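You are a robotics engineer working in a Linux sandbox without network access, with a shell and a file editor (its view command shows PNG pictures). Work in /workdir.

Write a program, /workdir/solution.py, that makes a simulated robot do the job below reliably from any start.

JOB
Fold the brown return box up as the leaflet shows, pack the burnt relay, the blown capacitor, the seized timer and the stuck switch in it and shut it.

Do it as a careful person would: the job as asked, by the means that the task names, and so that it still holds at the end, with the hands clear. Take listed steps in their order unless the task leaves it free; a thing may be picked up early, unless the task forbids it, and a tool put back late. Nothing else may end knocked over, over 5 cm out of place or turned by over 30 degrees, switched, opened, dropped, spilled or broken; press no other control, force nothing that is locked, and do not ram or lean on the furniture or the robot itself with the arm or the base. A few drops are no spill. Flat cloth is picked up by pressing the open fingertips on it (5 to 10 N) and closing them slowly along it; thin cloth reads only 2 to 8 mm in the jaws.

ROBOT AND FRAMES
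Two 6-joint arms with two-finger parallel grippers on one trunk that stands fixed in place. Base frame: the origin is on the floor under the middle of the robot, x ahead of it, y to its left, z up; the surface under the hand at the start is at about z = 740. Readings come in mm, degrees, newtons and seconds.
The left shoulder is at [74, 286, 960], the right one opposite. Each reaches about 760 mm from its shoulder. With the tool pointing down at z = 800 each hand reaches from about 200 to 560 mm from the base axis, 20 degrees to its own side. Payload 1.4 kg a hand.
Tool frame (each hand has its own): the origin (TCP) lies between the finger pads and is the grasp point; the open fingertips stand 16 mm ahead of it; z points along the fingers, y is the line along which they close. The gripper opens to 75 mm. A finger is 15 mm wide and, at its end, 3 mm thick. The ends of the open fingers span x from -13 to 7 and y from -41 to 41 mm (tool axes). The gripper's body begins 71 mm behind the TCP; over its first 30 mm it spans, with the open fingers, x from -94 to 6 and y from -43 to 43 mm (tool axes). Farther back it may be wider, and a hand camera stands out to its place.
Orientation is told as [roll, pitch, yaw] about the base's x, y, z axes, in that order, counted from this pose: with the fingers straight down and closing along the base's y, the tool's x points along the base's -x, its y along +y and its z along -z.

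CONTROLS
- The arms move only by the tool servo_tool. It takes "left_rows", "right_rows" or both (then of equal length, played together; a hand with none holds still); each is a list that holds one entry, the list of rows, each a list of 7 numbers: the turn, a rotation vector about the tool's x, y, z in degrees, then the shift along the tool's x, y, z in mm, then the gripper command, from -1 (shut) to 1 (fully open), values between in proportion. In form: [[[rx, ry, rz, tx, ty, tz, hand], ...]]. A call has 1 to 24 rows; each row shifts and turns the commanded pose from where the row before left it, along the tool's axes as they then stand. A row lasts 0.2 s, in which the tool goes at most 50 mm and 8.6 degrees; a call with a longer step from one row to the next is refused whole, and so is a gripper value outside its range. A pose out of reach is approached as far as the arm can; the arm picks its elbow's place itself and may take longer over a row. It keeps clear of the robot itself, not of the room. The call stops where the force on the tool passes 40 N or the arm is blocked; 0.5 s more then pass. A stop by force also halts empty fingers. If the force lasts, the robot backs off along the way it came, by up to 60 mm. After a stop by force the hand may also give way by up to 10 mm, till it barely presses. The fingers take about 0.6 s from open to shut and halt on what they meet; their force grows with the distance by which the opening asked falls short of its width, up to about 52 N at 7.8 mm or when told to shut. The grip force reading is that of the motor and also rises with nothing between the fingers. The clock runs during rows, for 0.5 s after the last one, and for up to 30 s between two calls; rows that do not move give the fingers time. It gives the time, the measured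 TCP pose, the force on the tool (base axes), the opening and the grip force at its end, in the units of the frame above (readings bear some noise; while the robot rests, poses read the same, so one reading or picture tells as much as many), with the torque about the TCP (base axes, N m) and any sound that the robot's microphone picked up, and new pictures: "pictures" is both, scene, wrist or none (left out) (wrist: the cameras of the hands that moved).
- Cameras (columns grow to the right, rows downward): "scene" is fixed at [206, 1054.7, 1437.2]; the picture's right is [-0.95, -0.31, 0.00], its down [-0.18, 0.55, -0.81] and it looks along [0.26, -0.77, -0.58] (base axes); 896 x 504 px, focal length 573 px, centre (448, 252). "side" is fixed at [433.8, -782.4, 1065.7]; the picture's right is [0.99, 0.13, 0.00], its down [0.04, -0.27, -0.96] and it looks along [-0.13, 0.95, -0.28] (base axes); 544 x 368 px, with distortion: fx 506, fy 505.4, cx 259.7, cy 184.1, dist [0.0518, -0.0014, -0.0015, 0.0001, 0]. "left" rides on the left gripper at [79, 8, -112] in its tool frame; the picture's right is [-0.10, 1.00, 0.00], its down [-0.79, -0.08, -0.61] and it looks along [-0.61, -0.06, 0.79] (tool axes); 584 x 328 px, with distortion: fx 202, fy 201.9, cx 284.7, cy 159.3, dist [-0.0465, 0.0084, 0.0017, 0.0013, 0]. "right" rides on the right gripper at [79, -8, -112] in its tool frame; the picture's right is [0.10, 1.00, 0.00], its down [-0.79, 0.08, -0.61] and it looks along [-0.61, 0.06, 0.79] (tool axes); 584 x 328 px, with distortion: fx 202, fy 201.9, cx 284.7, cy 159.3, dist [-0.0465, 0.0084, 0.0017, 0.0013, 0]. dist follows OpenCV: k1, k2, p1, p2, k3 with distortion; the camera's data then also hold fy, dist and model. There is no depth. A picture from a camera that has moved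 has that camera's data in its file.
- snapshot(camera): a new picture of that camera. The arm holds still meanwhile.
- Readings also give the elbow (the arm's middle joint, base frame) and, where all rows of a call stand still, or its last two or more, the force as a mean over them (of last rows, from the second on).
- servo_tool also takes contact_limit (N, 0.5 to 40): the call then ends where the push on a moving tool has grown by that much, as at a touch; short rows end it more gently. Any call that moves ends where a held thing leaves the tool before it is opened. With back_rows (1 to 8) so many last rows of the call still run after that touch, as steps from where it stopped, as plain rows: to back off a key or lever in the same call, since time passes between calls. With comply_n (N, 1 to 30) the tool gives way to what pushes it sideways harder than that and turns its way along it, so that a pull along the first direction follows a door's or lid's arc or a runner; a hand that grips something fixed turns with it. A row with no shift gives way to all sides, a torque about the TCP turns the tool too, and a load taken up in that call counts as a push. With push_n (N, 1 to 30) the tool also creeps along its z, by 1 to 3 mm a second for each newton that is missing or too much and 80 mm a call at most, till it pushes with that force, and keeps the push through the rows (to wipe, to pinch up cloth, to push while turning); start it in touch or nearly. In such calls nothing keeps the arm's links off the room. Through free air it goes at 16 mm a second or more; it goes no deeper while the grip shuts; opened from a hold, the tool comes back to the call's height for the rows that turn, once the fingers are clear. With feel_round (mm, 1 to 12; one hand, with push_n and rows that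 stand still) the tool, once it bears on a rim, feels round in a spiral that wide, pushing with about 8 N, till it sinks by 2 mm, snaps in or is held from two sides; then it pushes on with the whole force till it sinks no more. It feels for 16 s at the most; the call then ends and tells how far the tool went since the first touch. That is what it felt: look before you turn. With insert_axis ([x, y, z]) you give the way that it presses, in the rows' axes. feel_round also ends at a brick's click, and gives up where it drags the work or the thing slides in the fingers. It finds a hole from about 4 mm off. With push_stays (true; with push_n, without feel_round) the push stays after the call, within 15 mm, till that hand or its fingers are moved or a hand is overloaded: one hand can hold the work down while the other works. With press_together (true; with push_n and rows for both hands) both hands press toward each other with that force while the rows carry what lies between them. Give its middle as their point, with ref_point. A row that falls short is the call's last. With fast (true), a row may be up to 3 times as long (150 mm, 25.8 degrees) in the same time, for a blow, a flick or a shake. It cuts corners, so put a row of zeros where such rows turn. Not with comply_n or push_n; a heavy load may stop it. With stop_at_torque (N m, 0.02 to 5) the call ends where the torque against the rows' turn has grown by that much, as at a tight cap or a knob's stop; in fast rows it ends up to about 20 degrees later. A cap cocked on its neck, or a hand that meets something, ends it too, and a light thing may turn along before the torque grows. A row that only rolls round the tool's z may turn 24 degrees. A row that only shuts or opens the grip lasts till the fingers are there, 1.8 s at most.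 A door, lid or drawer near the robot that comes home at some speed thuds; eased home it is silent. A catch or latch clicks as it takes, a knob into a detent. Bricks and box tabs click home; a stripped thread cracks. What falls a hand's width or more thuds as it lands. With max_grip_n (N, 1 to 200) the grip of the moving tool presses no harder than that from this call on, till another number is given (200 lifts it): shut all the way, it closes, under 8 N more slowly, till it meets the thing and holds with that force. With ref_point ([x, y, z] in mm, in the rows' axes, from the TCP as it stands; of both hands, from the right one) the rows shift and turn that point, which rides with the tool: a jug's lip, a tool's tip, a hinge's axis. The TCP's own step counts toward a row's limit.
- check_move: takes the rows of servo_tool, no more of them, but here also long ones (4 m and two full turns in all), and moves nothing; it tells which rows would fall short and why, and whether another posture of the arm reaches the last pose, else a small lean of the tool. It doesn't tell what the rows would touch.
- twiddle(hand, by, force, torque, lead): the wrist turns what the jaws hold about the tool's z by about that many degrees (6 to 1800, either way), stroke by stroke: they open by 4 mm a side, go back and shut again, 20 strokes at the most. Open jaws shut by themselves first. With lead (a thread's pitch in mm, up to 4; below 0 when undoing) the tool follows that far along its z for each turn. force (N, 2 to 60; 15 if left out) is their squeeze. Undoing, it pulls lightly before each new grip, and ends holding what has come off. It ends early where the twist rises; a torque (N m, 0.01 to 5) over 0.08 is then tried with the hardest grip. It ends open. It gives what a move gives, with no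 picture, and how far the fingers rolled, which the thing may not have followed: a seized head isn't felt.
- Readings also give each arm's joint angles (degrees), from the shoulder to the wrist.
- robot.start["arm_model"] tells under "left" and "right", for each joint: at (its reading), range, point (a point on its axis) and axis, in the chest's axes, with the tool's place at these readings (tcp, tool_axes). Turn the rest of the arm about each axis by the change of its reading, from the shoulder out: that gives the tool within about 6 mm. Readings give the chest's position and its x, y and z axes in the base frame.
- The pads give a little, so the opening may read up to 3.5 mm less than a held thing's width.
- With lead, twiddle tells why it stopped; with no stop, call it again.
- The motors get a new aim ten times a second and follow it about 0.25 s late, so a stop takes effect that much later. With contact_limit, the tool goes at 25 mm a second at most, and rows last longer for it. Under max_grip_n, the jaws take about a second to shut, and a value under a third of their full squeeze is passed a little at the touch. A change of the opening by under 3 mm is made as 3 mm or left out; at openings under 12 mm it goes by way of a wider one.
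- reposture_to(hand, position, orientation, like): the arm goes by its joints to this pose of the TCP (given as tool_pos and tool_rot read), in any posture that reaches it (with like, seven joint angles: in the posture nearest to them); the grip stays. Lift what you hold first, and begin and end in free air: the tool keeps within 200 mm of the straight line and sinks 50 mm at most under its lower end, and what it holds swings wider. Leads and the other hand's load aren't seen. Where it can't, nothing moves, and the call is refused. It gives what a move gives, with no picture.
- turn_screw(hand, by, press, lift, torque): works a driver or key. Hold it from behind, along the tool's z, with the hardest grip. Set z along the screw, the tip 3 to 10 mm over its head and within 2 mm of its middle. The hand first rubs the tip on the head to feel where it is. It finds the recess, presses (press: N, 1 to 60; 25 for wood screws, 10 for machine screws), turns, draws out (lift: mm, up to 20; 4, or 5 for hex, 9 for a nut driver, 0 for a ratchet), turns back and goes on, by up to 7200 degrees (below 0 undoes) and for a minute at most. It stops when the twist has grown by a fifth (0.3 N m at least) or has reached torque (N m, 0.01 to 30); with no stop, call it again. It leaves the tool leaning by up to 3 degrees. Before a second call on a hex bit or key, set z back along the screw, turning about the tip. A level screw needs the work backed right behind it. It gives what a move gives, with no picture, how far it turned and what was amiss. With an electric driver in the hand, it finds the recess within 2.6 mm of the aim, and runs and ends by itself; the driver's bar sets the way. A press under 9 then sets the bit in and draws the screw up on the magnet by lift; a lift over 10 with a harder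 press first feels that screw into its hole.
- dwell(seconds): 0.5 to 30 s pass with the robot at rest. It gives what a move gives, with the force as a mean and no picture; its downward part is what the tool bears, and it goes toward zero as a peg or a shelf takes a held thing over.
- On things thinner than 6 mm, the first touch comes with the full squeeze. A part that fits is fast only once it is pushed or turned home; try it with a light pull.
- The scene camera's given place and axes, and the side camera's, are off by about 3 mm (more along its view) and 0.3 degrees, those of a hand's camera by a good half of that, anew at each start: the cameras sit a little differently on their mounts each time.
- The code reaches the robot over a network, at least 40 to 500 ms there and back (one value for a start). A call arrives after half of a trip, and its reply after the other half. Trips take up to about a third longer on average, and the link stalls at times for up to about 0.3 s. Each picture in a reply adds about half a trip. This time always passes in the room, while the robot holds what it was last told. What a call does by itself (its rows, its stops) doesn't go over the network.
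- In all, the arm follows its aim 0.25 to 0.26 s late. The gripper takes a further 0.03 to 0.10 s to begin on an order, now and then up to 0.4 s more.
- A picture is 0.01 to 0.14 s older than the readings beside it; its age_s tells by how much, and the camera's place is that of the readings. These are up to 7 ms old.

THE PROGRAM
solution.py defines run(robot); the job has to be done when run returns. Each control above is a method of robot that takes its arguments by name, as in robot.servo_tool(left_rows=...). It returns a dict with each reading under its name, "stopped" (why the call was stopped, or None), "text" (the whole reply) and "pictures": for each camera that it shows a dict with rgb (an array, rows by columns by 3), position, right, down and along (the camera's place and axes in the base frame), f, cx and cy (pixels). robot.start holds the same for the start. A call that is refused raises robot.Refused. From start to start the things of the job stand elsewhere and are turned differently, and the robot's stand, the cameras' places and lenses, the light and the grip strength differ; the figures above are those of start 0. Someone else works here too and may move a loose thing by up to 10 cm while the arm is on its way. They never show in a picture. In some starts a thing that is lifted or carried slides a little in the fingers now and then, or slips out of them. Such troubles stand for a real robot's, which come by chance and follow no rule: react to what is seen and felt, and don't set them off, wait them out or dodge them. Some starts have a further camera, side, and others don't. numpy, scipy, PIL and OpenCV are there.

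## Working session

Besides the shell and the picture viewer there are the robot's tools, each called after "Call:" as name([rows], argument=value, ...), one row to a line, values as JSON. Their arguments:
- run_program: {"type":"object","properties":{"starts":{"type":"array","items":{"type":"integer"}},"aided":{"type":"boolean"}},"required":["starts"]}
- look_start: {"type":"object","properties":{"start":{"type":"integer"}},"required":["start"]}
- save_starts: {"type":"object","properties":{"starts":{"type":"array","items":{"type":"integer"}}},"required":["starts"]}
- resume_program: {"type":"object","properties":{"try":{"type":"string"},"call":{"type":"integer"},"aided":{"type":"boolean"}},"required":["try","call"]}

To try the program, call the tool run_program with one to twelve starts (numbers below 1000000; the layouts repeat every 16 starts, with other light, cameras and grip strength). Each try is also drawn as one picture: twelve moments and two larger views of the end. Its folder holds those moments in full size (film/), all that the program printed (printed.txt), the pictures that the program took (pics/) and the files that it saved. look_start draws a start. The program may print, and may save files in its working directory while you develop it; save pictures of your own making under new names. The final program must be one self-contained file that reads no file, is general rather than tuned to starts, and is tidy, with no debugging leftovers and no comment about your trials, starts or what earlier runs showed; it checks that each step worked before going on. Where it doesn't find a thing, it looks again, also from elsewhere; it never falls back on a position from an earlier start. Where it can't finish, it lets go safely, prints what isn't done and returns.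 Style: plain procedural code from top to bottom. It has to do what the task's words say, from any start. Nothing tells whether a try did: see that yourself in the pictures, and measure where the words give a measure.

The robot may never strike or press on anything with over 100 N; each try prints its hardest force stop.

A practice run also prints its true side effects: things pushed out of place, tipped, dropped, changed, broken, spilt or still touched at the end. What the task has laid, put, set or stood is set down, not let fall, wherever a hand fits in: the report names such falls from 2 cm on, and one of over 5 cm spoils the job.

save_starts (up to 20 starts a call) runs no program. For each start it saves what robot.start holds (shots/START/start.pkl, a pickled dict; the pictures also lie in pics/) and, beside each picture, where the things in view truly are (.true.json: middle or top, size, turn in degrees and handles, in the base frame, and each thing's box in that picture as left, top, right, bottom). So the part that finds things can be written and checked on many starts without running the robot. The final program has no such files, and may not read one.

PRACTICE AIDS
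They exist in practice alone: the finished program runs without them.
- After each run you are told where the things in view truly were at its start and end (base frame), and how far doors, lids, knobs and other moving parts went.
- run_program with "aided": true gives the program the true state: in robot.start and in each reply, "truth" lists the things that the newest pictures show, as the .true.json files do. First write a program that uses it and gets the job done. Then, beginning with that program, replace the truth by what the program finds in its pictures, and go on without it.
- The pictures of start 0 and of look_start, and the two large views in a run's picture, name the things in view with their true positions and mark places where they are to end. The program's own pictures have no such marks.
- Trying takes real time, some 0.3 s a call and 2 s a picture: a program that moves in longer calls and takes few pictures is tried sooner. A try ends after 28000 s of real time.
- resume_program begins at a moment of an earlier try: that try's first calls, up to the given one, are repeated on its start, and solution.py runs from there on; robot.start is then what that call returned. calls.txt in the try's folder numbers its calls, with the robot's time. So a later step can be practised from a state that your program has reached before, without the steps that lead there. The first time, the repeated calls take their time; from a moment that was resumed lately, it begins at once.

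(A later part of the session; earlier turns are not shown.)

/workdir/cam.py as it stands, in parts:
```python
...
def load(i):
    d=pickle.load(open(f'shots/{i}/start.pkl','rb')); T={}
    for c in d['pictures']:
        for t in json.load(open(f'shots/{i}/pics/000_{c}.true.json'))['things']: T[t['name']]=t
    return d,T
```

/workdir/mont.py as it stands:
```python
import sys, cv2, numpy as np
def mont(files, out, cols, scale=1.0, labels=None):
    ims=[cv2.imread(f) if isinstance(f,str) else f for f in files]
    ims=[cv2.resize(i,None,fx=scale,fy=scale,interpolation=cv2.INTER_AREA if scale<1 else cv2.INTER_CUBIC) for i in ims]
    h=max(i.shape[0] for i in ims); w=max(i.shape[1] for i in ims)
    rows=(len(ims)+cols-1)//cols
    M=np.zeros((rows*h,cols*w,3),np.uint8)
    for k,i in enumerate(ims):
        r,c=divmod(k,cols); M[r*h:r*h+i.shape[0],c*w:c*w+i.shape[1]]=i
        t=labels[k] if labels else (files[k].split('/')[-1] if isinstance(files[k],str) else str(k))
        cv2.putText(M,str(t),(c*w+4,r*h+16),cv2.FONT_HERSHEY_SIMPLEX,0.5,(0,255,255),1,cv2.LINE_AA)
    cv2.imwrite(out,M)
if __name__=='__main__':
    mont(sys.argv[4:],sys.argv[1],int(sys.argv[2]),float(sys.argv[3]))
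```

```bash
cd /workdir; cat src/dev.py; cat solution.py | tail -60; cat vt.py; cat cam.py; cat t5.py
```

```text
import numpy as np, pickle, time, cv2
from scipy.spatial.transform import Rotation as Rot
np.set_printoptions(precision=1,suppress=True,linewidth=200)
R0=np.diag([-1.,1,-1]); UP=np.array([0,0,1.])
H=('left','right')
class S: pass
LOG=[]
def pose(r,h): return np.array(r[h+'_tool_pos'],float), Rot.from_euler('xyz',r[h+'_tool_rot'],degrees=True).as_matrix()@R0
def unit(v): v=np.asarray(v,float); return v/np.linalg.norm(v)
def rot(ax,deg): return Rot.from_rotvec(unit(ax)*np.radians(deg)).as_matrix()
def ori(yaw=0,lean=0,toward=(1,0,0)):
    """fingers down, turned by yaw; then the tips swing toward 'toward' by lean"""
    R=rot(UP,yaw)@R0
    return rot(np.cross(toward,UP),lean)@R if lean else R
TIP=np.array([0,0,16.])
def init(robot):
    S.t0=time.time(); S.robot=robot; S.r=robot.start; S.cmd={h:pose(S.r,h) for h in H}
    S.grip={h:(S.r[h+'_opening']/37.5-1) for h in H}; S.T={}
    for h in H:
        if S.grip[h]<-0.9: S.grip[h]=-1
        S.grip[h]=float(np.clip(S.grip[h],-1,1))
    take(S.r)
def take(r):
    if 'left_tool_pos' in r: S.r=r
    for t in r.get('truth',[]) or []: S.T[t['name'].replace('brown return box ','')]=t
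def rows_for(h,path,ref,step,turn):
    p,R=S.cmd[h]; g=S.grip[h]; out=[]
    for w in path:
        q,Q=np.asarray(w[0],float),(R if len(w)<2 or w[1] is None else w[1]); g1=g if len(w)<3 or w[2] is None else w[2]
        a=p+R@ref; rv=Rot.from_matrix(R.T@Q).as_rotvec()
        d,t=np.linalg.norm(q-a),np.degrees(np.linalg.norm(rv))
        n=max(w[3] if len(w)>3 else int(np.ceil(max(d/step,t/turn))),int(max((d+np.linalg.norm(ref)*np.radians(t))/48,t/8.4))+1)
        for k in range(1,n+1):
            Rk=R@Rot.from_rotvec(rv*k/n).as_matrix(); out.append((a+(q-a)*k/n-Rk@ref,Rk,g+(g1-g)*k/n))
        p,R,g=out[-1]
    return out
def move(left=None,right=None,step=25,turn=6,lref=TIP,rref=TIP,pictures=None,sync=False,**kw):
    P={h:rows_for(h,w,np.asarray(ref,float),step,turn) for h,w,ref in (('left',left,lref),('right',right,rref)) if w}
    n=max(len(v) for v in P.values())
    for h in P: P[h]+= [P[h][-1]]*(n-len(P[h]))
    for i in range(0,n,24):
        a={}
        for h in P:
            p,R=S.cmd[h]; rows=[]
            for q,Q,g in P[h][i:i+24]:
                rows.append([*np.degrees(Rot.from_matrix(R.T@Q).as_rotvec()).tolist(),*(R.T@(q-p)).tolist(),float(np.clip(g,-1,1))]); p,R=q,Q
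            S.cmd[h]=(p,R); S.grip[h]=g; a[h+'_rows']=[rows]
        if pictures and i+24>=n: a['pictures']=pictures
        r=S.robot.servo_tool(**a,**kw); take(r)
        extra=[l for l in r['text'].split('\n') if not l.startswith(('left_','right_','time_s','chest','left joints','right joints'))]
        extra+=[l for l in r['text'].split('\n') if l not in extra and any(w in l for w in ('click','sound','heard','thud'))]
        extra=[l for l in extra if not l.startswith('stops so far')]
        if extra: print('   !',r['time_s'],extra)
        for h in P:
            if r['stopped'] or h+' hand out of reach' in r['text']: S.cmd[h]=pose(r,h)
        if r['stopped']: break
    return r
def tip(h,ref=TIP): p,R=pose(S.r,h); return p+R@ref
def ctip(h,ref=TIP): p,R=S.cmd[h]; return p+R@ref
def snap(c='scene'):
    r=S.robot.snapshot(camera=c); take(r); return r
SH={'right front ear':'RFe','left front ear':'LFe','right back ear':'RBe','left back ear':'LBe','right side':'RS','left side':'LS','front wall':'FW','wall top':'WT','inner wall':'IW','back wall':'BW','lid':'LID','left lid wing':'LW','right lid wing':'RW','lid flap':'FL'}
def show(tag,r=None):
    r=r or S.r
    T={t['name'].replace('brown return box ',''):t for t in r.get('truth',[]) or []}
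    s=' '.join(f"{v}={T[k]['now']:.0f}" for k,v in SH.items() if k in T and abs(T[k]['now'])>0.5)
    b=T.get('brown return box')
    if b: s+=' box %s %.0f t%s'%([int(x) for x in b['centre']],b['yaw'],b['tilt'])
    print(f"{S.robot._n if hasattr(S.robot,'_n') else ''} {tag} t={S.r['time_s']}",*[f"{h[0].upper()}{tip(h)} e{tip(h)-ctip(h)} F{np.array(S.r[h+'_force'])} o{S.r[h+'_opening']:.0f}" for h in H],'|',s)
def frame():
    b=S.T['brown return box']; a=np.radians(b['yaw'])
    S.o=np.array([b['centre'][0],b['centre'][1],740.]); S.yaw=b['yaw']+90
    S.U=np.array([np.cos(a),np.sin(a),0]); S.V=np.array([-np.sin(a),np.cos(a),0])
def B(u,v,z=0): return S.o+u*S.U+v*S.V+z*UP
STIFF=np.array([80,80,80,10,10,10.])
LIM=np.array([[-148,173],[-88,118],[2,175],[-88,88],[2,178],[-118,118.]])
Q0=np.array([0,0,90,90,90,0.])
def fk(h,q):
    s=1 if h=='right' else -1
    pt=np.array([[60,-300*s,919],[80,-300*s,960],[80,-300*s,960+264],[325,-300*s,960+264+60],[365,-300*s,1284-74],[325,-300*s,1284-109.3]],float)
    ax=np.array([[0,0,s],[0,1,0],[0,1,0],[0,1,0],[-s,0,0],[0,0,-s]],float)
    Q=Rot.from_rotvec(ax*np.radians(q-Q0)[:,None]).as_matrix(); R=np.eye(3); t=np.zeros(3); P=[]; A=[]
    for k in range(6):
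        P.append(R@pt[k]+t); A.append(R@ax[k]); t=t+R@(pt[k]-Q[k]@pt[k]); R=R@Q[k]
    return R@np.array([325-44.2,-300*s,1284-240.3])+t,R@R0,np.array(P),np.array(A)
def joints(h): return np.array(S.r[h+'_joint angles'])[[0,1,3,4,5,6]]
def ik(h,p,R,q=None):
    q=np.array(joints(h) if q is None else q,float)
    for _ in range(60):
        a,Q,P,A=fk(h,q); e=np.r_[p-a,200*Rot.from_matrix(R@Q.T).as_rotvec()]
        if np.linalg.norm(e)<0.02: break
        J=np.vstack([np.cross(A,a-P).T,200*A.T]); d=np.degrees(np.linalg.solve(J.T@J+50*np.eye(6),J.T@e))
        q=np.clip(q+d*min(1,20/np.abs(d).max()),LIM[:,0],LIM[:,1])
    return q,np.linalg.norm(e)
def push(h,at,R,F,ref=TIP,g=None):
    """waypoint whose command makes the point ref, resting at 'at', press with F"""
    q,_=ik(h,at-R@ref,R); p,Q,P,A=fk(h,q)
    p,Q,_,_=fk(h,q+np.degrees(np.cross(A,at-P)@np.asarray(F,float)/1000/STIFF))
    return (p+Q@ref,Q,g)

def ang(*names):
    T={SH.get(t['name'][17:]):t for t in S.r.get('truth',[]) or []}
    return ' '.join('%s=%.0f'%(n,T[n]['now']) for n in SH.values() if n in T and (n in names or abs(T[n]['now'])>1.5))
def sh(t,h='right',ref=TIP):
    d=tip(h,ref)-S.o; e=tip(h,ref)-ctip(h,ref); M=np.array([S.U,S.V,UP])
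    b=[x for x in S.r.get('truth',[]) or [] if x['name']=='brown return box']
    print(S.robot._n,'%.0f/%.0f'%(time.time()-S.t0,S.r['time_s']),t,h[0],M@d,'e',M@e,'F',M@np.array(S.r[h+'_force']),'o%.0f'%S.r[h+'_opening'],ang(),*(['box',M@(b[0]['centre']-S.o),b[0]['yaw']+90-S.yaw,b[0]['tilt']] if b else []))
def cs(a): return np.cos(np.radians(a)),np.sin(np.radians(a))

def yaw_of(R): return np.degrees(np.arctan2(-R[1,0],-R[0,0]))
def solve(h,p,R,ref=TIP):
    """joint angles for a pose, seeded from the plain posture that faces it"""
    s=1 if h=='right' else -1
    az=np.degrees(np.arctan2(p[1]+300*s,p[0]-60))
    best=None
    for j6 in (0,80,-80):
        q,e=ik(h,p-R@ref,R,[az*s,20,90,70,90,j6])
        if best is None or e<best[1]-0.05: best=(q,e)
        if e<0.1: break
    return best
def route(h,p,R,g=None,ref=TIP,clear=850):
    """waypoints up, over by the joints, and down to p"""
    p0,Q0_=S.cmd[h]; a=p0+Q0_@ref; p=np.asarray(p,float)
    a1=a+UP*max(0,clear-a[2]); b1=p+UP*max(0,clear-p[2])
    qa,ea=ik(h,a1-Q0_@ref,Q0_); qb,eb=solve(h,b1,R,ref)
    if eb>1: print('   route: out of reach',h,b1,eb)
    out=[(a1,Q0_)] if a1[2]>a[2]+1 else []
    n=int(np.abs(qb-qa).max()/12)+1
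    for k in range(1,n):
        t,Q,_,_=fk(h,qa+(qb-qa)*k/n); t=t+Q@ref; t[2]=max(t[2],min(a1[2],b1[2])); out.append((t,Q,None))
    out.append((b1,R,g))
    if b1[2]>p[2]+1: out.append((p,R,g))
    return out
def go(left=None,right=None,clear=850,pictures=None,lref=TIP,rref=TIP):
    a={h:route(h,*(list(w)+[None])[:3],ref=ref,clear=clear) for h,w,ref in (('left',left,lref),('right',right,rref)) if w}
    return move(**a,step=30,turn=8,pictures=pictures,lref=lref,rref=rref)
def mv(h,path,ref=TIP,**kw): return move(**{h:path,h[0]+'ref':ref},**kw)
def settle(h,p,ref=TIP,n=2,tol=1.0):
    for _ in range(n):
        e=np.asarray(p)-tip(h,ref)
        if np.linalg.norm(e)<tol: break
        mv(h,[(ctip(h,ref)+e,)],ref)
def jaw(mm): return mm/37.5-1
HOME={'left':np.array([300,330,950.]),'right':np.array([300,-330,950.])}
NAMES=('burnt relay','blown capacitor','seized timer','stuck switch')
def gap(h,side,opening): return np.array([0,side*opening/2,16.])
SAFE=LIM+np.array([[6,-6],[6,-6],[44,-8],[5,-5],[6,-6],[6,-6]])
def reaches(h,p,R,ref=TIP):
    q,e=solve(h,np.asarray(p,float),R,ref)
    return e<0.5 and np.all(q>SAFE[:,0]) and np.all(q<SAFE[:,1])
def pitched(h,R,axis,points,ref=TIP):
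    """R, swung about axis as little as lets the arm reach all the points"""
    for a in (0,8,-8,16,-16,24,-24,32,-32,40,-40):
        Q=rot(axis,a)@R
        if all(reaches(h,p,Q,ref) for p in points): print('   pitched',h,a); return Q
    print('   NO REACH',h,points); return R
    R=pitched(h,across(h,B(87,220),S.U,50),S.U,[B(125,220,40),lidpt(55,45,110),lidpt(55,90,130)]); R2=across(h,B(87,0),S.U,20)
    go(left=(g-40*Rg[:,2],Rg,jaw(40)),right=(B(115,220,25),R,-1),clear=860); mv('left',[(g,)],step=12); settle('left',g,n=1)
    mv('left',[(ctip('left'),None,-1,1)],max_grip_n=30); print('grip',S.r['left_opening'])
    c=ctip('left'); mv('left',[(c+45*UP,)],step=15)
    track(h,[(B(90,220,8),R),(B(58,220,6),R)],pictures='scene'); sh('under',h); mv('left',[(c,)],step=15)
    mv(h,[(lidpt(55,a,90+a/3,14),R) for a in range(30,91,15)],step=15,pictures='both'); sh('90',h)
    mv(h,[(lidpt(50,a,120,6),R) for a in (105,120,135)],step=15,pictures='both'); sh('135',h)
    mv('left',[(ctip('left'),None,jaw(25),1),(ctip('left')-70*Rg[:,2],),(ctip('left')-70*Rg[:,2]-80*S.U,)],step=15); sh('left off',h)
    for a,u in ((150,35),(160,20),(170,5),(180,0)):
        track(h,[(lidpt(u,a,125,2),R2)],pictures='scene'); sh(str(a),h)
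    for F in (8,18):
        mv(h,[push(h,lidpt(0,180,135,2),R2,-F*UP)],step=10,pictures='scene'); sh('press',h)
    for z in (2,12,30,80): mv(h,[(lidpt(0,180,135,z),R2)],step=10,pictures='scene'); sh('off',h)
def pin(h,at,toward,F=14,lean=26,above=25):
    w,hp=hold(h,at,toward,F=F,lean=lean); go(**{h:(at+above*UP,w[1],-1)},clear=830)
    track(h,[(at+8*UP,w[1]),(at-2*UP,w[1])]); mv(h,hp[1:],step=12); return w
def unpin(h,at,w,up=70): mv(h,[(at-5*UP,w[1]),(at+up*UP,w[1])],step=25)
def pinchear(h,s):
    R=across(h,B(s*70,60),S.U); c=lambda u,v,z=25:B(s*u,v,z)
    go(**{h:(c(81,104,60),R,jaw(50))},clear=830); mv(h,[(c(81,104),),(c(81,56),)],step=12,pictures='wrist'); sh('pushed',h)
    mv(h,[(c(89,46),None,-1,5),(c(89,46),None,-1,3)],max_grip_n=30,pictures='wrist'); sh('pinched',h)
    mv(h,[(c(81,54),None,jaw(50),3),(c(81,98),),(c(81,98,70),)],step=15,pictures='wrist'); sh('free',h)
def kink(h,s,peak=55,lean0=30,F=9):
    p=B(s*91.5,35,28); c=B(0,81.5,0); R=rot(S.U,lean0)@across(h,p,S.U)
    go(**{h:(p-40*R[:,2],R,jaw(40))},clear=830); mv(h,[(p,)],step=15); settle(h,p,n=1)
    mv(h,[(ctip(h),None,-1,1)],max_grip_n=50); print('grip',S.r[h+'_opening'],S.r[h+'_finger_force'])
    def w(a,F): Q=rot(S.U,-a); return push(h,c+Q@(p-c),Q@R,-F*UP)
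    mv(h,[w(a,F*min(1,a/14)) for a in np.linspace(0,peak,5)[1:]],step=20,turn=8,pictures='scene'); sh('kinked',h)
    mv(h,[w(a,0) for a in np.linspace(peak,0,4)[1:]],step=20,turn=8)
    mv(h,[(ctip(h),None,jaw(30),1),(ctip(h)-50*R[:,2],)],pictures='scene'); sh('rest',h)
def lp(b,l,r,off=3):
    c=B(0,81.5,1.5)+49*(S.V*cs(b)[0]+UP*cs(b)[1]); a=b+l
    return c+r*(S.V*cs(a)[0]+UP*cs(a)[1])+off*(S.V*cs(a-90)[0]+UP*cs(a-90)[1])
def now(n): return S.T[n]['now'] if n in S.T else 20
def shut():
    h='left'; at=B(0,-35,3); w=pin('right',at,S.V,lean=30); frame()
    b,l=now('back wall'),now('lid'); R=across(h,B(0,200),S.V,50)
    e=lp(b,l,153,0); go(left=(e+30*S.V+5*UP,R,-1),clear=860); mv(h,[(e+15*S.V-22*UP,),(e-22*S.V-28*UP,)],step=15,pictures='scene'); sh('under',h)
    mv(h,[(lp(b+(90-b)*k,l,120,12-9*k),) for k in (0.2,0.4,0.6,0.8,1)],step=20,pictures='scene'); sh('up',h)
    mv(h,[(lp(90,l,120,25),),(lp(90,0,25,25),),(lp(90,0,20,3),),(lp(90,0,20,-18),)],step=20,pictures='scene'); sh('wall',h)
    mv(h,[(lp(90,0,60,70),)],step=20); unpin('right',at,w,90); snap(); sh('rest',h); frame()
    R1=across('right',B(0,-90),S.U,35,S.V); print(R1)
    go(right=(B(0,-100,32),R1,1),clear=830); track('right',[(B(0,-92,32),R1)])
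    b,l=now('back wall'),now('lid')
    mv(h,[(lp(b,l,55,15),)]+[(lp(b+(90-b)*k,l,55,0)-12*k*S.V,) for k in (0.3,0.6,1)],step=12,pictures='scene'); sh('90',h); sh('stop','right')
    for l in (25,45,60,72,82,90):
        mv(h,[push(h,lp(90,l,55,2),R,-3.5*S.V-2.5*cs(l)[1]*UP)],step=10,pictures='scene'); sh(str(l),h)
    mv(h,[push(h,lp(90,90,55,2),R,-5*S.V-12*UP)],step=10,pictures='scene'); sh('press',h)
    R1=across('right',B(0,-90),S.V,25,S.V); at=B(0,-55,53)
    mv(h,[push(h,lp(90,90,55,2),R,-3.5*S.V-10*UP)],step=10); mv('right',[(B(0,-120,40),),(B(0,-120,90),)]); w=pin('right',at,S.V,F=20,lean=20); snap(); sh('press2','right')
    mv(h,[(lp(90,90,55,0),R),(lp(90,90,40,70),R)],step=15,pictures='scene'); sh('left off',h)
    for z in (0,12,60): mv('right',[(at+z*UP,w[1])],step=12,pictures='scene'); sh('off','right')
def run(robot):
    init(robot); snap(); frame(); sh('start')
    go(right=(B(100,60,120),ori(0),-1))
    at=B(-45,-10,3); w=pin('left',at,S.U,F=10); pinchear('right',1); unpin('left',at,w)
    go(left=((330,300,880),ori(0),-1)); snap(); frame()
    carry('right',(91.5,20,28),across('right',B(91.5,20,28),S.U),np.array([380,-170,740.]),90); frame(); print(S.o,S.yaw)
    kink('right',-1); frame()
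    shut()
import numpy as np, cv2, pickle, time
from mont import mont
def load_mod(files=('a_arm','b_see')):
    import types
    M=types.ModuleType('M'); exec(compile(''.join(open(f'/workdir/p/{f}.py').read() for f in files),'M','exec'),M.__dict__); return M
def draw(M,view,fit,scale=2,txt=''):
    im=cv2.resize(cv2.cvtColor(view.rgb,cv2.COLOR_RGB2BGR),None,fx=scale,fy=scale,interpolation=cv2.INTER_CUBIC)
    m=cv2.resize(view.free,None,fx=scale,fy=scale)<0.5; im[m,1]=np.minimum(255,im[m,1].astype(int)+25)
    e=M.visible_edges(view,fit)
    if len(e.rim):
        s=M.edge_strength(view,e,1).max(1)
        for p,r,k in zip(M.project(view,e.points),e.rim,s):
            c=((0,255,0) if r else (255,255,0)) if k>0.3 else ((0,0,255) if r else (255,0,255))
            cv2.circle(im,tuple(np.round((p+0.5)*scale-0.5).astype(int)),1,c,-1)
    cv2.putText(im,txt,(4,im.shape[0]-8),cv2.FONT_HERSHEY_SIMPLEX,0.45,(255,255,255),1,cv2.LINE_AA)
    return im
np.set_printoptions(precision=1,suppress=True,linewidth=200)
import numpy as np, cv2, json, pickle
def project(c,P):
    P=np.asarray(P,float)-np.asarray(c['position'])
    z=P@np.asarray(c['along']); x=P@np.asarray(c['right'])/z; y=P@np.asarray(c['down'])/z
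    if 'dist' in c and c['dist'] is not None:
        k1,k2,p1,p2,k3=c['dist']; r2=x*x+y*y; g=1+k1*r2+k2*r2*r2+k3*r2**3
        x,y=x*g+2*p1*x*y+p2*(r2+2*x*x), y*g+p1*(r2+2*y*y)+2*p2*x*y
    u=c['f']*x+c['cx']; v=c.get('fy',c['f'])*y+c['cy']
    return np.stack([np.where(z>1,u,-1e4),np.where(z>1,v,-1e4)],-1)
def plan(c,o,ex,ey,xr,yr,s=1.0,img=None):
    xs=np.arange(xr[0],xr[1],s); ys=np.arange(yr[1],yr[0],-s)
    X,Y=np.meshgrid(xs,ys)
    P=np.asarray(o,float)+X[...,None]*np.asarray(ex)+Y[...,None]*np.asarray(ey)
    uv=project(c,P).astype(np.float32)
    return cv2.remap(c['rgb'] if img is None else img,uv[...,0]-0.5,uv[...,1]-0.5,cv2.INTER_CUBIC)
def load(i):
    d=pickle.load(open(f'shots/{i}/start.pkl','rb')); T={}
    for c in d['pictures']:
        for t in json.load(open(f'shots/{i}/pics/000_{c}.true.json'))['things']: T[t['name']]=t
    return d,T
from vt import *; from cam import load
import sys
M=load_mod(('a_arm','b_see','c_look')); S=M.S; N=('burnt relay','blown capacitor','seized timer','stuck switch')
for i in map(int,sys.argv[1:]):
    d,T=load(i); S.reply=d; b=T['brown return box']; t=time.time()
    S.twist={'left':0,'right':0}; S.creased=np.zeros(15,bool); S.fit=np.r_[430,130,740,np.zeros(18)]
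    V={c:M.make_view(c,d['pictures'][c]) for c in ('scene','left','right')}
    ok=M.locate(V['scene'],180,230); e=(S.fit[:2]-b['centre'][:2],M.wrap(S.heading-90-b['yaw']))
    views=[V['scene']]
    for h in M.HANDS:
        f=M.fit_view(V[h],10,0.5)
        if M.believable(V[h],f): views.append(M.righted(V[h],f[3:6]))
    M.measure_room(views); P=M.spot_parts(views); t=time.time()-t
    tr=np.array([T[n]['centre'][:2] for n in N])
    D=np.linalg.norm(np.array(P)[:,None,:2]-tr,axis=2)
    print(i,ok,e[0],'%.1f'%e[1],len(views),'end',S.table_end,'leaf',S.leaflet,'n',len(P),D.min(0),[p[:2] for p,k in zip(P,D.min(1)) if k>30],'%.1fs'%t)
    out=[]
    for v in views[1:]:
        for p in M.parts_near(v,np.array([400,-80,740]),300):
            k=np.linalg.norm(tr-p.place[:2],axis=1).argmin(); out.append('%s%s %.0f %.0f %.2f'%(p.name.split()[1][:3],'' if p.name==N[k] else '!'+N[k],np.linalg.norm(tr[k]-p.place[:2]),M.wrap(p.yaw-T[N[k]]['yaw'],180 if k==3 else 360),p.score))
    print('     ',' | '.join(out))
```

```bash
cd /workdir; for f in src/e*.py; do echo "## $f"; cat $f; done; ls runs/046_start8; cat shots/0/pics/*scene*.true.json | head -c 3500
```

```text
## src/e1.py
def run(robot):
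    init(robot); frame()
    Rl=ori(S.yaw,28,S.U)
    move(left=[(B(-30,30,60),Rl,-1)],right=[(B(155,-30,80),ori(S.yaw),-1)])
    move(left=[(B(-30,30,3),),push('left',B(-30,30,3),Rl,-24*UP+5*S.U)],step=10)
    def arc(a,r): return B(91.5+r*cs(a)[0],-30,2.3+r*cs(a)[1])
    def tan(a): return -S.U*cs(a)[1]+UP*cs(a)[0]
    def rad(a): return -S.U*cs(a)[0]-UP*cs(a)[1]
    done=False
    for g,lean,F,dn in ((-1,3,6,5),(-1,12,6,5),(1,3,6,6),(-1,3,10,6),(-1,12,10,6),(1,3,10,6)):
        ref=np.array([0,-37.5 if g>0 else 2.5,16]); R=ori(S.yaw,lean,-S.U)
        snap('right'); frame()
        move(right=[(B(152,-30,20),R,g),(B(148,-30,0),)],rref=ref,step=10); z0=tip('right',ref)[2]-740
        move(right=[push('right',arc(0,51),R,2*rad(0)-2*UP,ref),push('right',arc(0,51),R,F*rad(0)-dn*UP,ref)],step=6,rref=ref)
        out=['%.1f,%.1f'%((tip('right',ref)-S.o)@S.U,tip('right',ref)[2]-740)]
        for a in (2,6,10,15,20,26,32,40):
            move(right=[push('right',arc(a,51),R,F*rad(a)+min(3.5,1+0.3*a)*tan(a),ref)],step=8,rref=ref,pictures='wrist')
            d=tip('right',ref)-S.o; out.append('%.1f,%.1f:%.1f'%(d@S.U,d[2],S.T['right side']['now']))
            if np.hypot(d@S.U-91.5,d[2])<42 or (a>10 and S.T['right side']['now']<3): break
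        else: done=True
        print(g,lean,F,dn,'z0 %.1f'%z0,*out)
        move(right=[(B(150,-30,40),R)],rref=ref,step=15,pictures='wrist'); sh('rest')
        if S.T['right side']['now']>8: break
    else:
        move(left=[(B(-50,0,150),)]); return
    frame()
    def arc(a,r): return B(91.5+r*cs(a)[0],-30,2+r*cs(a)[1])
    R=ori(S.yaw,25,-S.U)
    move(right=[(B(150,-30,20),R,-1),(B(150,-30,4),),(B(141,-30,4),),(B(135,-30,15),)],step=6,pictures='wrist'); sh('under')
    for tgt in (90,130,160,180):
        move(right=[push('right',arc(a,40),R,(3+a/40)*tan(a)) for a in range(30,tgt+1,10)],step=8,pictures='wrist'); sh('fold%d'%tgt)
        if tgt==180:
            move(right=[push('right',arc(170,38),R,-15*UP)],step=6,pictures='both'); sh('press')
        move(right=[(arc(a,42),) for a in range(tgt,20,-20)]+[(arc(20,50),)],step=10,pictures='wrist'); sh('free')
    R=ori(S.yaw,10,-S.U)
    for tgt in (60,30,0):
        move(right=[(arc(60,70),R),(arc(110,70),),(arc(120,38),)]+[push('right',arc(a,40),R,-(1+(110-a)/20)*tan(a)) for a in range(110,tgt-1,-10)],step=8,pictures='wrist'); sh('back%d'%tgt)
        move(right=[(arc(a,42),) for a in range(tgt,121,20)]+[(arc(120,70),)],step=10,pictures='wrist'); sh('free')
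    move(left=[(B(-50,0,150),)],right=[(B(200,0,150),)],pictures='scene'); sh('end')
## src/e10.py
def run(robot):
    init(robot); snap(); frame(); sh('start')
    go(right=(B(100,60,120),ori(0),-1))
    at=B(-45,-10,3); w=pin('left',at,S.U,F=10); pinchear('right',1); unpin('left',at,w)
    go(left=((330,300,880),ori(0),-1)); snap(); frame()
    carry('right',(91.5,20,28),across('right',B(91.5,20,28),S.U),np.array([380,-170,740.]),90); frame(); print(S.o,S.yaw)
    kink('right',-1); frame()
    shut()
## src/e2.py
def run(robot):
    init(robot)
    go(left=(HOME['left'],ori(0)),pictures='scene')
    spots=[(300,-450),(380,-450),(460,-450),(300,-370)]
    for n,s in zip(NAMES,spots):
        t=S.T[n]; p=np.array([*t['centre'][:2],745.]); az=np.degrees(np.arctan2(p[1]+300,p[0]-60))
        y=(t['yaw']-az+90)%180-90+az
        R=ori(y); go(right=(p+40*UP,R,jaw(t['size'][1]+20)),clear=810); settle('right',p+40*UP)
        mv('right',[(ctip('right')-40*UP,)],step=15); mv('right',[(ctip('right'),None,-1,1)],max_grip_n=15)
        print(n,S.r['right_opening'],S.r['right_finger_force'],tip('right'))
        q=np.array([*s,746.]); go(right=(q+20*UP,ori(-30)),clear=800); mv('right',[(q,)],step=8)
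        mv('right',[(q,None,jaw(t['size'][1]+20),1)]); mv('right',[(q+60*UP,)])
    go(right=(HOME['right'],ori(0)),pictures='scene'); frame()
    R=ori(S.yaw)
    go(left=(B(0,0,20),R,1)); mv('left',[(B(0,0,3),),push('left',B(0,0,3),R,-4*UP)],step=8,pictures='scene',max_grip_n=200); sh('pressed','left')
    mv('left',[push('left',B(0,50,3),R,-4*UP+2*S.V)],step=10,pictures='scene'); sh('slid','left')
    mv('left',[push('left',B(50,50,3),R,-4*UP+2*S.U)],step=10,pictures='scene'); sh('slid','left')
    R=ori(S.yaw+20)
    mv('left',[push('left',B(50,50,3),R,-4*UP)],step=10,turn=3,pictures='scene'); sh('turned','left')
    R=ori(S.yaw)
    mv('left',[push('left',B(50,50,3),R,-1.5*UP)],step=10,turn=3,pictures='scene'); sh('turned','left')
    mv('left',[push('left',B(100,100,3),R,-1.5*UP)],step=10,turn=3,pictures='scene'); sh('slid','left')
    mv('left',[(B(100,100,60),)],pictures='both'); sh('up','left')
## src/e3.py
def touch(h,p,R,g=-1,ref=TIP):
    mv(h,[(p+12*UP,R,g)],ref); mv(h,[(p-8*UP,)],ref,step=5); return tip(h,ref)
def run(robot):
    init(robot)
    go(left=(HOME['left'],ori(0)),pictures='scene')
    n='blown capacitor'; s=(380,-450)
    t=S.T[n]; p=np.array([*t['centre'][:2],745.]); az=np.degrees(np.arctan2(p[1]+300,p[0]-60))
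    y=(t['yaw']-az+90)%180-90+az
    R=ori(y); go(right=(p+40*UP,R,jaw(t['size'][1]+20)),clear=810); settle('right',p+40*UP)
    mv('right',[(ctip('right')-40*UP,)],step=15); mv('right',[(ctip('right'),None,-1,1)],max_grip_n=15)
    q=np.array([*s,746.]); go(right=(q+20*UP,ori(-30)),clear=800); mv('right',[(q,)],step=8)
    mv('right',[(q,None,jaw(t['size'][1]+20),1)]); mv('right',[(q+60*UP,)],pictures='scene',max_grip_n=200)
    frame(); R=ori(S.yaw)
    go(left=(B(-160,50,20),R,-1),right=(B(160,50,20),R,-1),clear=800)
    move(left=[(B(-160,50,-4),),(B(-120,50,-4),)],right=[(B(160,50,-4),),(B(120,50,-4),)],step=8,pictures='scene'); sh('a','left'); sh('a')
    R=ori(0)
    move(left=[((430+50+12,120,736),R)],right=[((430+50+12,-120,736),R)],step=8,pictures='scene'); sh('a','left'); sh('a')
    move(left=[((480,160,745),),((400,200,850),)],right=[((480,-160,745),),((400,-200,850),)],step=15,pictures='both'); sh('a','left'); sh('a')
    frame(); print(S.o,S.yaw)
## src/e4.py
def run(robot):
    init(robot); snap(); frame(); R=ori(S.yaw)
    go(left=(B(-160,50,20),R,-1),right=(B(160,50,20),R,-1),clear=800)
    move(left=[(B(-160,50,-10),),(B(-160,50,-10),None,None,2),(B(-120,50,-10),)],right=[(B(160,50,-10),),(B(160,50,-10),None,None,2),(B(120,50,-10),)],step=8); sh('a','left'); sh('a')
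    R=ori(0)
    move(left=[((430+50+12,110,730),R)],right=[((430+50+12,-130,730),R)],step=8); sh('a','left'); sh('a')
    move(left=[((480,160,745),),((400,200,850),)],right=[((480,-160,745),),((400,-200,850),)],step=15,pictures='scene'); sh('a','left'); sh('a')
    for h,s in (('right',1),('left',-1)):
        frame(); print(S.o,S.yaw)
        K=Hinge(B(s*91.5,-20,1.5),s*S.U); o=other(h)
        w,path=hold(o,B(-s*30,10,3),s*S.U,side=4*s*S.U); go(**{o:w},clear=820); mv(o,path,step=10)
        for k in range(3):
            if lift(h,K,49): break
        overfold(h,K,49)
        mv(o,[(B(-s*30,10,10),),(B(-s*30,10,100),)],pictures='scene'); sh('done',o)
## src/e5.py
def run(robot):
    init(robot); snap(); frame()
    g=B(-91.5,40,26); Rg=across('left',g,S.U)
    K=Hinge(B(0,-81.7,1.5),-S.V); R=across('right',K.c,K.out,50)
    go(left=(g+35*UP,Rg,jaw(40)),right=(K.at(0,130)+15*UP,R,-1),clear=830); mv('left',[(g,)],step=12)
    mv('left',[(g,None,-1,1)],max_grip_n=25); mv('left',[(g+40*UP,)],step=10,pictures='both'); sh('raised','left')
    mv('right',[(K.at(0,130)+3*UP,),(K.at(0,92)+3*UP,)],step=8,pictures='wrist'); sh('under')
    mv('left',[(g,)],step=10); mv('left',[(g,None,jaw(30),1),(g+50*UP,)],pictures='both'); sh('lowered'); frame()
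    p=B(0,25,3); R=ori(S.yaw-90,30,-S.V); go(left=(p+25*UP,R,-1),clear=820); mv('left',[(p,),push('left',p,R,-20*UP-3*S.V)],step=10,pictures='both'); sh('held')
    roll('right')
    mv('left',[(p,),(p+70*UP,)],pictures='scene'); sh('done')
## src/e6.py
def fine(t):
    T={SH.get(x['name'][17:]):x.get('now') for x in S.r.get('truth',[])}
    print(t,[T.get(k) for k in ('FW','WT','IW','RFe','LFe')],S.r['right_opening'],S.r['right_finger_force'],[k for k in S.r if 'sound' in k or 'hear' in k])
def run(robot):
    init(robot); snap(); frame(); h='right'
    R=across(h,S.o,S.V); p=B(30,-78,10)
    go(right=(p+60*UP,R,jaw(35)),clear=830); mv(h,[(p,)],step=10); settle(h,p)
    for op in (14,10,7,4,30):
        mv(h,[(ctip(h),None,jaw(op),1),(ctip(h),None,None,5)],pictures='wrist'); fine('op %d'%op)
    q=B(-55,-76,54); Q=ori(S.yaw-90,42,-S.V)
    go(left=(q+15*UP,Q,-1),clear=830); settle('left',q+15*UP)
    mv('left',[(q,),push('left',q,Q,-15*UP)],step=6,pictures='wrist'); sh('press','left')
    for op in (14,10,7,4,-1,10,30):
        mv(h,[(ctip(h),None,max(-1,jaw(op)),1),(ctip(h),None,None,5)],pictures='wrist'); fine('op %d'%op)
    mv('left',[(q,),(q+30*UP+30*S.V,)]); mv(h,[(p+80*UP,)],pictures='both'); fine('free')
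## src/e7.py
def fine(t):
    T={SH.get(x['name'][17:]):x.get('now') for x in S.r.get('truth',[])}
    b=[x for x in S.r.get('truth',[]) if x['name']=='brown return box']
    print(S.robot._n,t,[T.get(k) for k in ('FW','WT','IW')],S.r['right_opening'],S.r['right_finger_force'],'z%.1f'%(tip('right')[2]-740),S.r['right_force'],[(x['centre'],x['tilt']) for x in b])
def run(robot):
    init(robot); snap(); frame(); h='right'
    print([t for t in S.r['truth'] if 'inner' in t['name'] or 'top' in t['name']])
    R=across(h,S.o,S.U); p=B(0,-76,54)
    go(right=(p+15*UP,R,jaw(40)),clear=830); settle(h,p+15*UP); e=ctip(h)-tip(h); e[2]=0
    mv(h,[(p+e,)],step=6,pictures='wrist'); sh('touch')
    for F in (15,25,36):
        mv(h,[push(h,p+e,R,-F*UP)],step=4,pictures='wrist'); fine(F)
    mv(h,[(p,),(p+40*UP,)],pictures='both'); fine('free')
    R=across(h,S.o,S.V,35,-S.V); go(right=(B(0,-40,40),R,-1),pictures='wrist')
## src/e8.py
def run(robot):
    init(robot); snap(); frame()
    carry('right',(91.5,20,28),across('right',B(91.5,20,28),S.U),np.array([300,0,740.]),0); frame(); print(S.o,S.yaw)
    go(right=((330,-250,850),ori(0),-1))
    for h,s,N in (('right',1,12),('left',-1,12)):
        K=Hinge(B(s*86.7,188,1.5),s*S.U); o=other(h)
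        w,path=hold(o,B(-s*40,165,3),s*S.U,side=4*s*S.U); go(**{o:w},clear=820); mv(o,path,step=10); sh('hold',o)
        for k in range(3):
            if lift(h,K,42.3,N): break
        overfold(h,K,42.3,105)
        unhold(o,w); snap(); sh('done',o); frame()
## src/e9.py
def run(robot):
    init(robot); snap(); frame()
    for h,s in (('right',1),('left',-1)):
        o=other(h); K=Hinge(B(-s*91.5,40,1.5),s*S.U)
        w,path=hold(o,B(-s*118,40,3),s*S.U,F=20,lean=35,side=3*s*S.U); go(**{o:w},clear=820); mv(o,path,step=10); sh('hold',o)
        tilt(h,K,232,pics='both')
        unhold(o,w); snap(); sh('done',o); frame()
calls.txt
film
film.png
pics
printed.txt
solution.py
{"time_s": 0.0, "things": [{"name": "brown return box", "centre": [341.0, 112.0, 741.0], "size": [183.0, 163.0, 3.0], "yaw": -86.0, "tilt": 0, "foot_top_z": [740.0, 743.0], "box": [480, 229, 573, 294]}, {"name": "burnt relay", "centre": [310.0, -73.0, 750.0], "size": [40.0, 32.0, 21.0], "yaw": 96.0, "tilt": 0, "foot_top_z": [740.0, 761.0], "box": [549, 204, 568, 221]}, {"name": "brown return box inside", "top": [342.0, 112.0, 743.0], "size": [156.0, 126.0], "yaw": -86.0}, {"name": "blown capacitor", "centre": [442.0, -248.0, 750.0], "size": [50.0, 34.0, 21.0], "yaw": -79.0, "tilt": 0, "foot_top_z": [740.0, 761.0], "box": [512, 162, 529, 177]}, {"name": "seized timer", "centre": [530.0, -114.0, 751.0], "size": [54.0, 44.0, 22.0], "yaw": 115.0, "tilt": 0, "foot_top_z": [740.0, 761.0], "box": [458, 180, 482, 198]}, {"name": "stuck switch", "centre": [207.0, -96.0, 750.0], "size": [52.0, 26.0, 20.0], "yaw": -111.0, "tilt": 0, "foot_top_z": [740.0, 760.0], "box": [596, 207, 618, 225]}, {"name": "brown return box right front ear", "centre": [241.0, -11.0, 741.0], "handles": [[218.0, -8.0, 741.0]], "moves":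 "turns", "axis": [-0.06, 1.0, 0.0], "pivot": [270.0, -9.0, 741.0], "now": -0.0, "shut_open": [90.0, 0.0], "box": [572, 228, 601, 244]}, {"name": "brown return box front wall", "centre": [235.0, 105.0, 741.0], "moves": "turns", "axis": [-0.06, 1.0, 0.0], "pivot": [259.0, 107.0, 741.0], "now": -0.0, "shut_open": [90.0, 0.0], "box": [565, 240, 597, 298]}, {"name": "brown return box wall top", "centre": [207.0, 104.0, 741.0], "moves": "turns", "axis": [-0.06, 1.0, 0.0], "pivot": [210.0, 104.0, 741.0], "now": -0.0, "shut_open": [90.0, 0.0], "box": [592, 244, 600, 298]}, {"name": "brown return box inner wall", "centre": [179.0, 102.0, 741.0], "handles": [[163.0, 101.0, 741.0]], "moves": "turns", "axis": [-0.06, 1.0, 0.0], "pivot": [204.0, 103.0, 741.0], "now": 0.0, "shut_open": [90.0, 0.0], "box": [596, 244, 623, 301]}, {"name": "brown return box right side", "centre": [348.0, -4.0, 741.0], "moves": "turns", "axis": [-1.0, -0.06, 0.0], "pivot": [346.0, 21.0, 741.0], "now": 0.0, "shut_open": [90.0, 0.0], "box": [499, 218, 574, 240]}, {"name": "brown return box left front ear", "centre": [226.0, 221.0, 741.0], "handles": [[204.0, 210.0, 741.0]], "moves": "turns", "axis": [-0.06, 1.0, 0.0], "pivot": [255.0, 224.0, 741.0], "now": -0.0, "shut_open": [90.0, 0.0], "box": [561, 294, 596, 314]}, {"name": "brown return box right back ear", "centre": [454.0, 3.0, 741.0], "handles": [[474.0, 8.0, 741.0]], "moves": "turns", "axis": [0.06, -1.0, 0.0], "pivot": [426.0, 0.0, 741.0], "now": 0.0, "shut_open": [90.0, 0.0], "box": [475, 216, 503, 229]}, {"name": "brown return box left side", "centre": [333.0, 228.0, 741.0], "moves": "turns", "axis": [1.0, 0.06, 0.0], "pivot": [335.0, 203.0, 741.0], "now": 0.0, "shut_open": [90.0, 0.0], "box": [476, 279, 564, 310]}, {"name": "brown return box back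 wall", "centre": [447.0, 119.0, 741.0], "moves": "turns", "axis": [0.06, -1.0, 0.0], "pivot": [422.0, 117.0, 741.0], "now": -0.0, "shut_open": [90.0, 0.0], "box": [455, 226, 498, 280]}, {"name": "brown return box left back ear", "centre": [439.0, 234.0, 741.0], "handles": [[460.0, 226.0, 741.0]], "moves": "turns", "axis": [0.06, -1.0, 0.0], "pivot": [411.0, 233.0, 741.0], "now": 0.0, "shut_open": [90.0, 0.0], "box": [449, 276, 482, 295]}]}
```

View /workdir/start0/pics/000_scene.png

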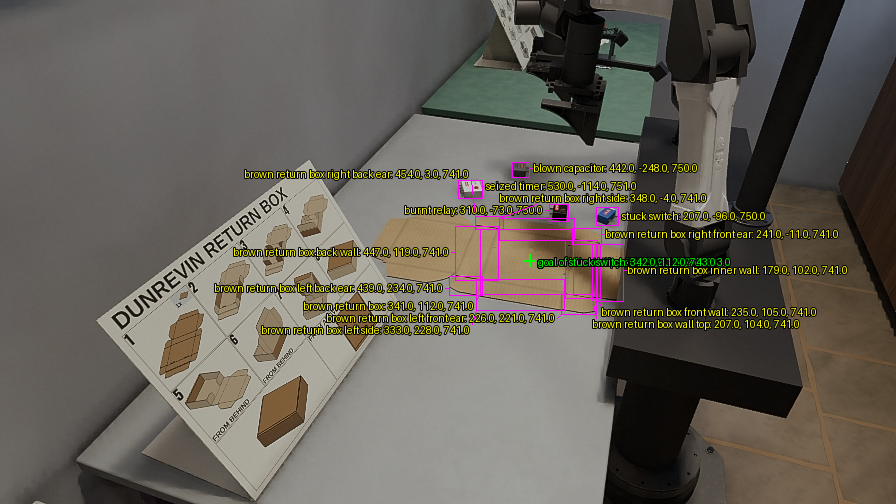

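View /workdir/runs/046_start8/film.png

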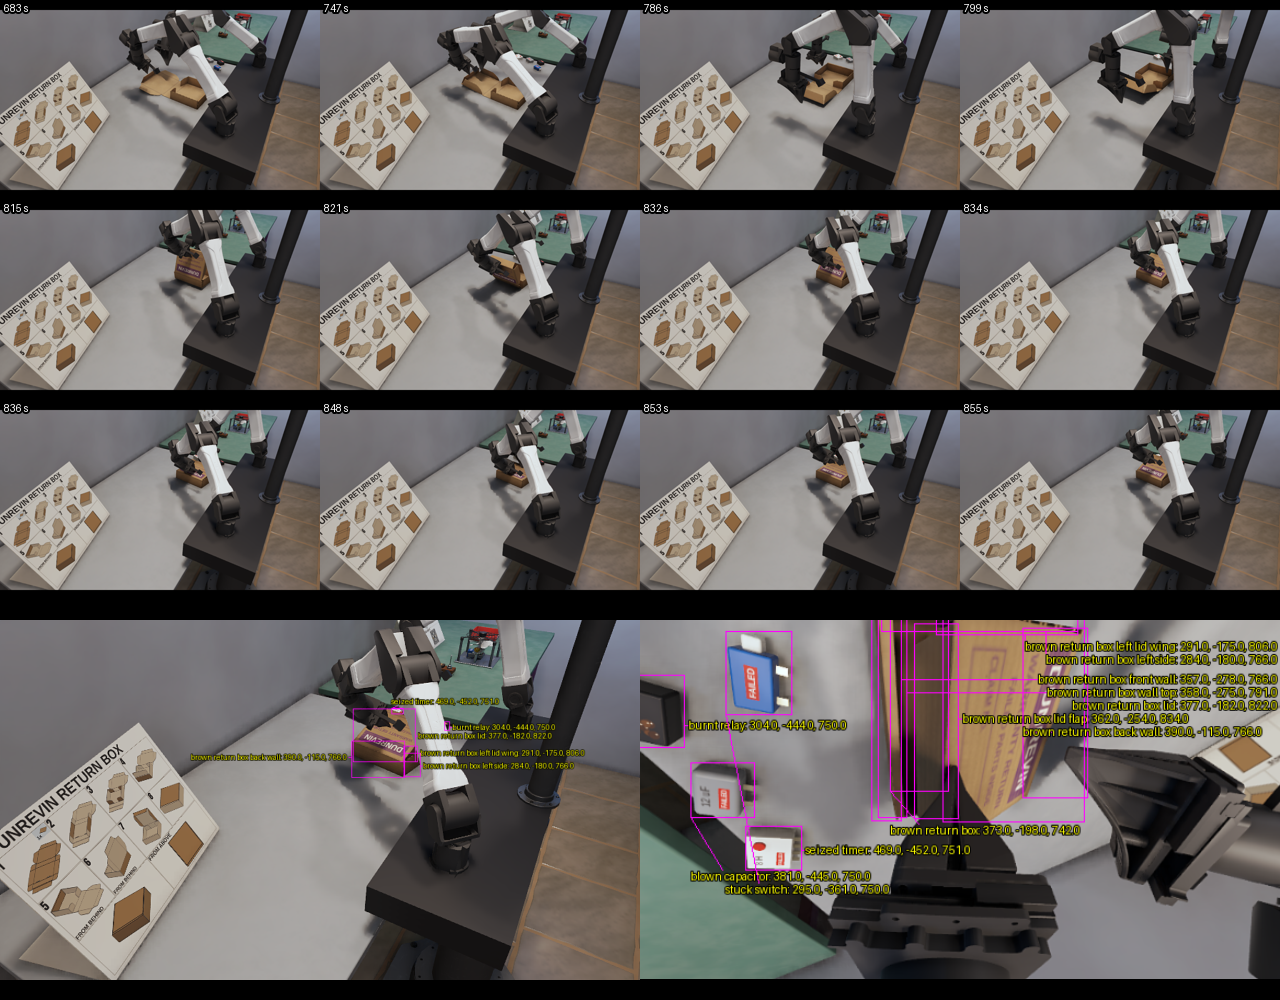

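```bash
cd /workdir; ls v | tail -50; python3 - <<'E'
from cam import load
N=('burnt relay','blown capacitor','seized timer','stuck switch')
for i in range(16):
    d,T=load(i); b=T['brown return box']
    print(i,b['centre'][:2],b['yaw']+90,[(T[n]['centre'][0],T[n]['centre'][1],T[n]['yaw']) for n in N], [k for k in T if not k.startswith('brown') and k not in N], list(d['pictures']))
E
```

```text
a.png
b.png
0 [341.0, 112.0] 4.0 [(310.0, -73.0, 96.0), (442.0, -248.0, -79.0), (530.0, -114.0, 115.0), (207.0, -96.0, -111.0)] [] ['scene', 'right', 'left', 'side']
1 [501.0, 103.0] 93.0 [(472.0, -161.0, 86.0), (412.0, -331.0, -109.0), (698.0, -195.0, 71.0), (430.0, -251.0, 54.0)] [] ['scene', 'right', 'left', 'side']
2 [365.0, 168.0] -3.0 [(273.0, -108.0, -148.0), (329.0, -195.0, -169.0), (500.0, -142.0, 125.0), (399.0, -243.0, 108.0)] [] ['scene', 'right', 'left', 'side']
3 [396.0, 269.0] 18.0 [(429.0, -23.0, 74.0), (494.0, -51.0, -79.0), (365.0, -216.0, 179.0), (517.0, 78.0, -93.0)] [] ['scene', 'right', 'left', 'side']
4 [395.0, 129.0] 0.0 [(224.0, -179.0, 71.0), (380.0, -103.0, -75.0), (334.0, -288.0, -14.0), (219.0, -88.0, -77.0)] [] ['scene', 'right', 'left', 'side']
5 [414.0, 271.0] 143.0 [(537.0, -138.0, -152.0), (316.0, -166.0, 126.0), (339.0, 56.0, 178.0), (296.0, -6.0, -161.0)] [] ['scene', 'right', 'left', 'side']
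6 [305.0, 264.0] -19.0 [(305.0, -261.0, 165.0), (446.0, -33.0, -112.0), (455.0, -112.0, 8.0), (277.0, -183.0, 63.0)] [] ['scene', 'right', 'left', 'side']
7 [387.0, 219.0] 87.0 [(337.0, -135.0, -179.0), (487.0, -4.0, 29.0), (271.0, 2.0, 177.0), (182.0, 100.0, -120.0)] [] ['scene', 'right', 'left', 'side']
8 [312.0, 97.0] -4.0 [(457.0, -112.0, 40.0), (372.0, -146.0, 150.0), (378.0, -219.0, -89.0), (259.0, -134.0, 139.0)] [] ['scene', 'right', 'left', 'side']
9 [347.0, 311.0] -7.0 [(203.0, 123.0, 79.0), (440.0, -155.0, -32.0), (348.0, 54.0, 68.0), (312.0, -46.0, 175.0)] [] ['scene', 'right', 'left', 'side']
10 [404.0, 145.0] 14.0 [(551.0, -207.0, -131.0), (293.0, -161.0, 160.0), (460.0, -104.0, -51.0), (608.0, -135.0, 171.0)] [] ['scene', 'right', 'left', 'side']
11 [338.0, 290.0] -18.0 [(219.0, 42.0, 171.0), (472.0, -237.0, 168.0), (278.0, -219.0, -40.0), (384.0, 47.0, -3.0)] [] ['scene', 'right', 'left', 'side']
12 [482.0, 32.0] -72.0 [(267.0, -26.0, 99.0), (252.0, -307.0, 177.0), (395.0, -328.0, 80.0), (311.0, -240.0, 14.0)] [] ['scene', 'right', 'left', 'side']
13 [308.0, 142.0] -7.0 [(357.0, -78.0, -112.0), (322.0, -308.0, 19.0), (426.0, -158.0, 77.0), (455.0, -299.0, 106.0)] [] ['scene', 'right', 'left', 'side']
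14 [396.0, 243.0] 9.0 [(622.0, 31.0, 99.0), (410.0, 16.0, -32.0), (524.0, 38.0, 2.0), (453.0, -51.0, 3.0)] [] ['scene', 'right', 'left', 'side']
15 [451.0, 243.0] 13.0 [(502.0, -34.0, 93.0), (693.0, 48.0, 150.0), (594.0, -156.0, -165.0), (411.0, -137.0, -16.0)] [] ['scene', 'right', 'left', 'side']
```

```bash
cd /workdir/runs; for d in 0{30..46}_start8; do echo "$d $(grep -c . $d/printed.txt) $(grep -o -E '^[0-9]+ [0-9/]+ [a-z0-9]+' $d/printed.txt | awk '{print $3}' | uniq | tr '\n' ' ' | cut -c1-150)"; done
```

```text
030_start8 32 
031_start8 28 
032_start8 40 
033_start8 11 
034_start8 7 
035_start8 22 
036_start8 26 l 
037_start8 134 
038_start8 41 r l r 
039_start8 18 r 
040_start8 9 start under held 45 peak done 
041_start8 2 
042_start8 8 start under held 45 peak done 
043_start8 10 start under held done 
044_start8 18 start under held break seat 120 peak seat 120 peak done 
045_start8 67 start under held peak done under held peak done under 90 135 left 150 160 170 180 press off 
046_start8 33 start pushed pinched free kinked rest under up wall rest 90 stop 25 45 60 72 82 90 press press2 left off 
```

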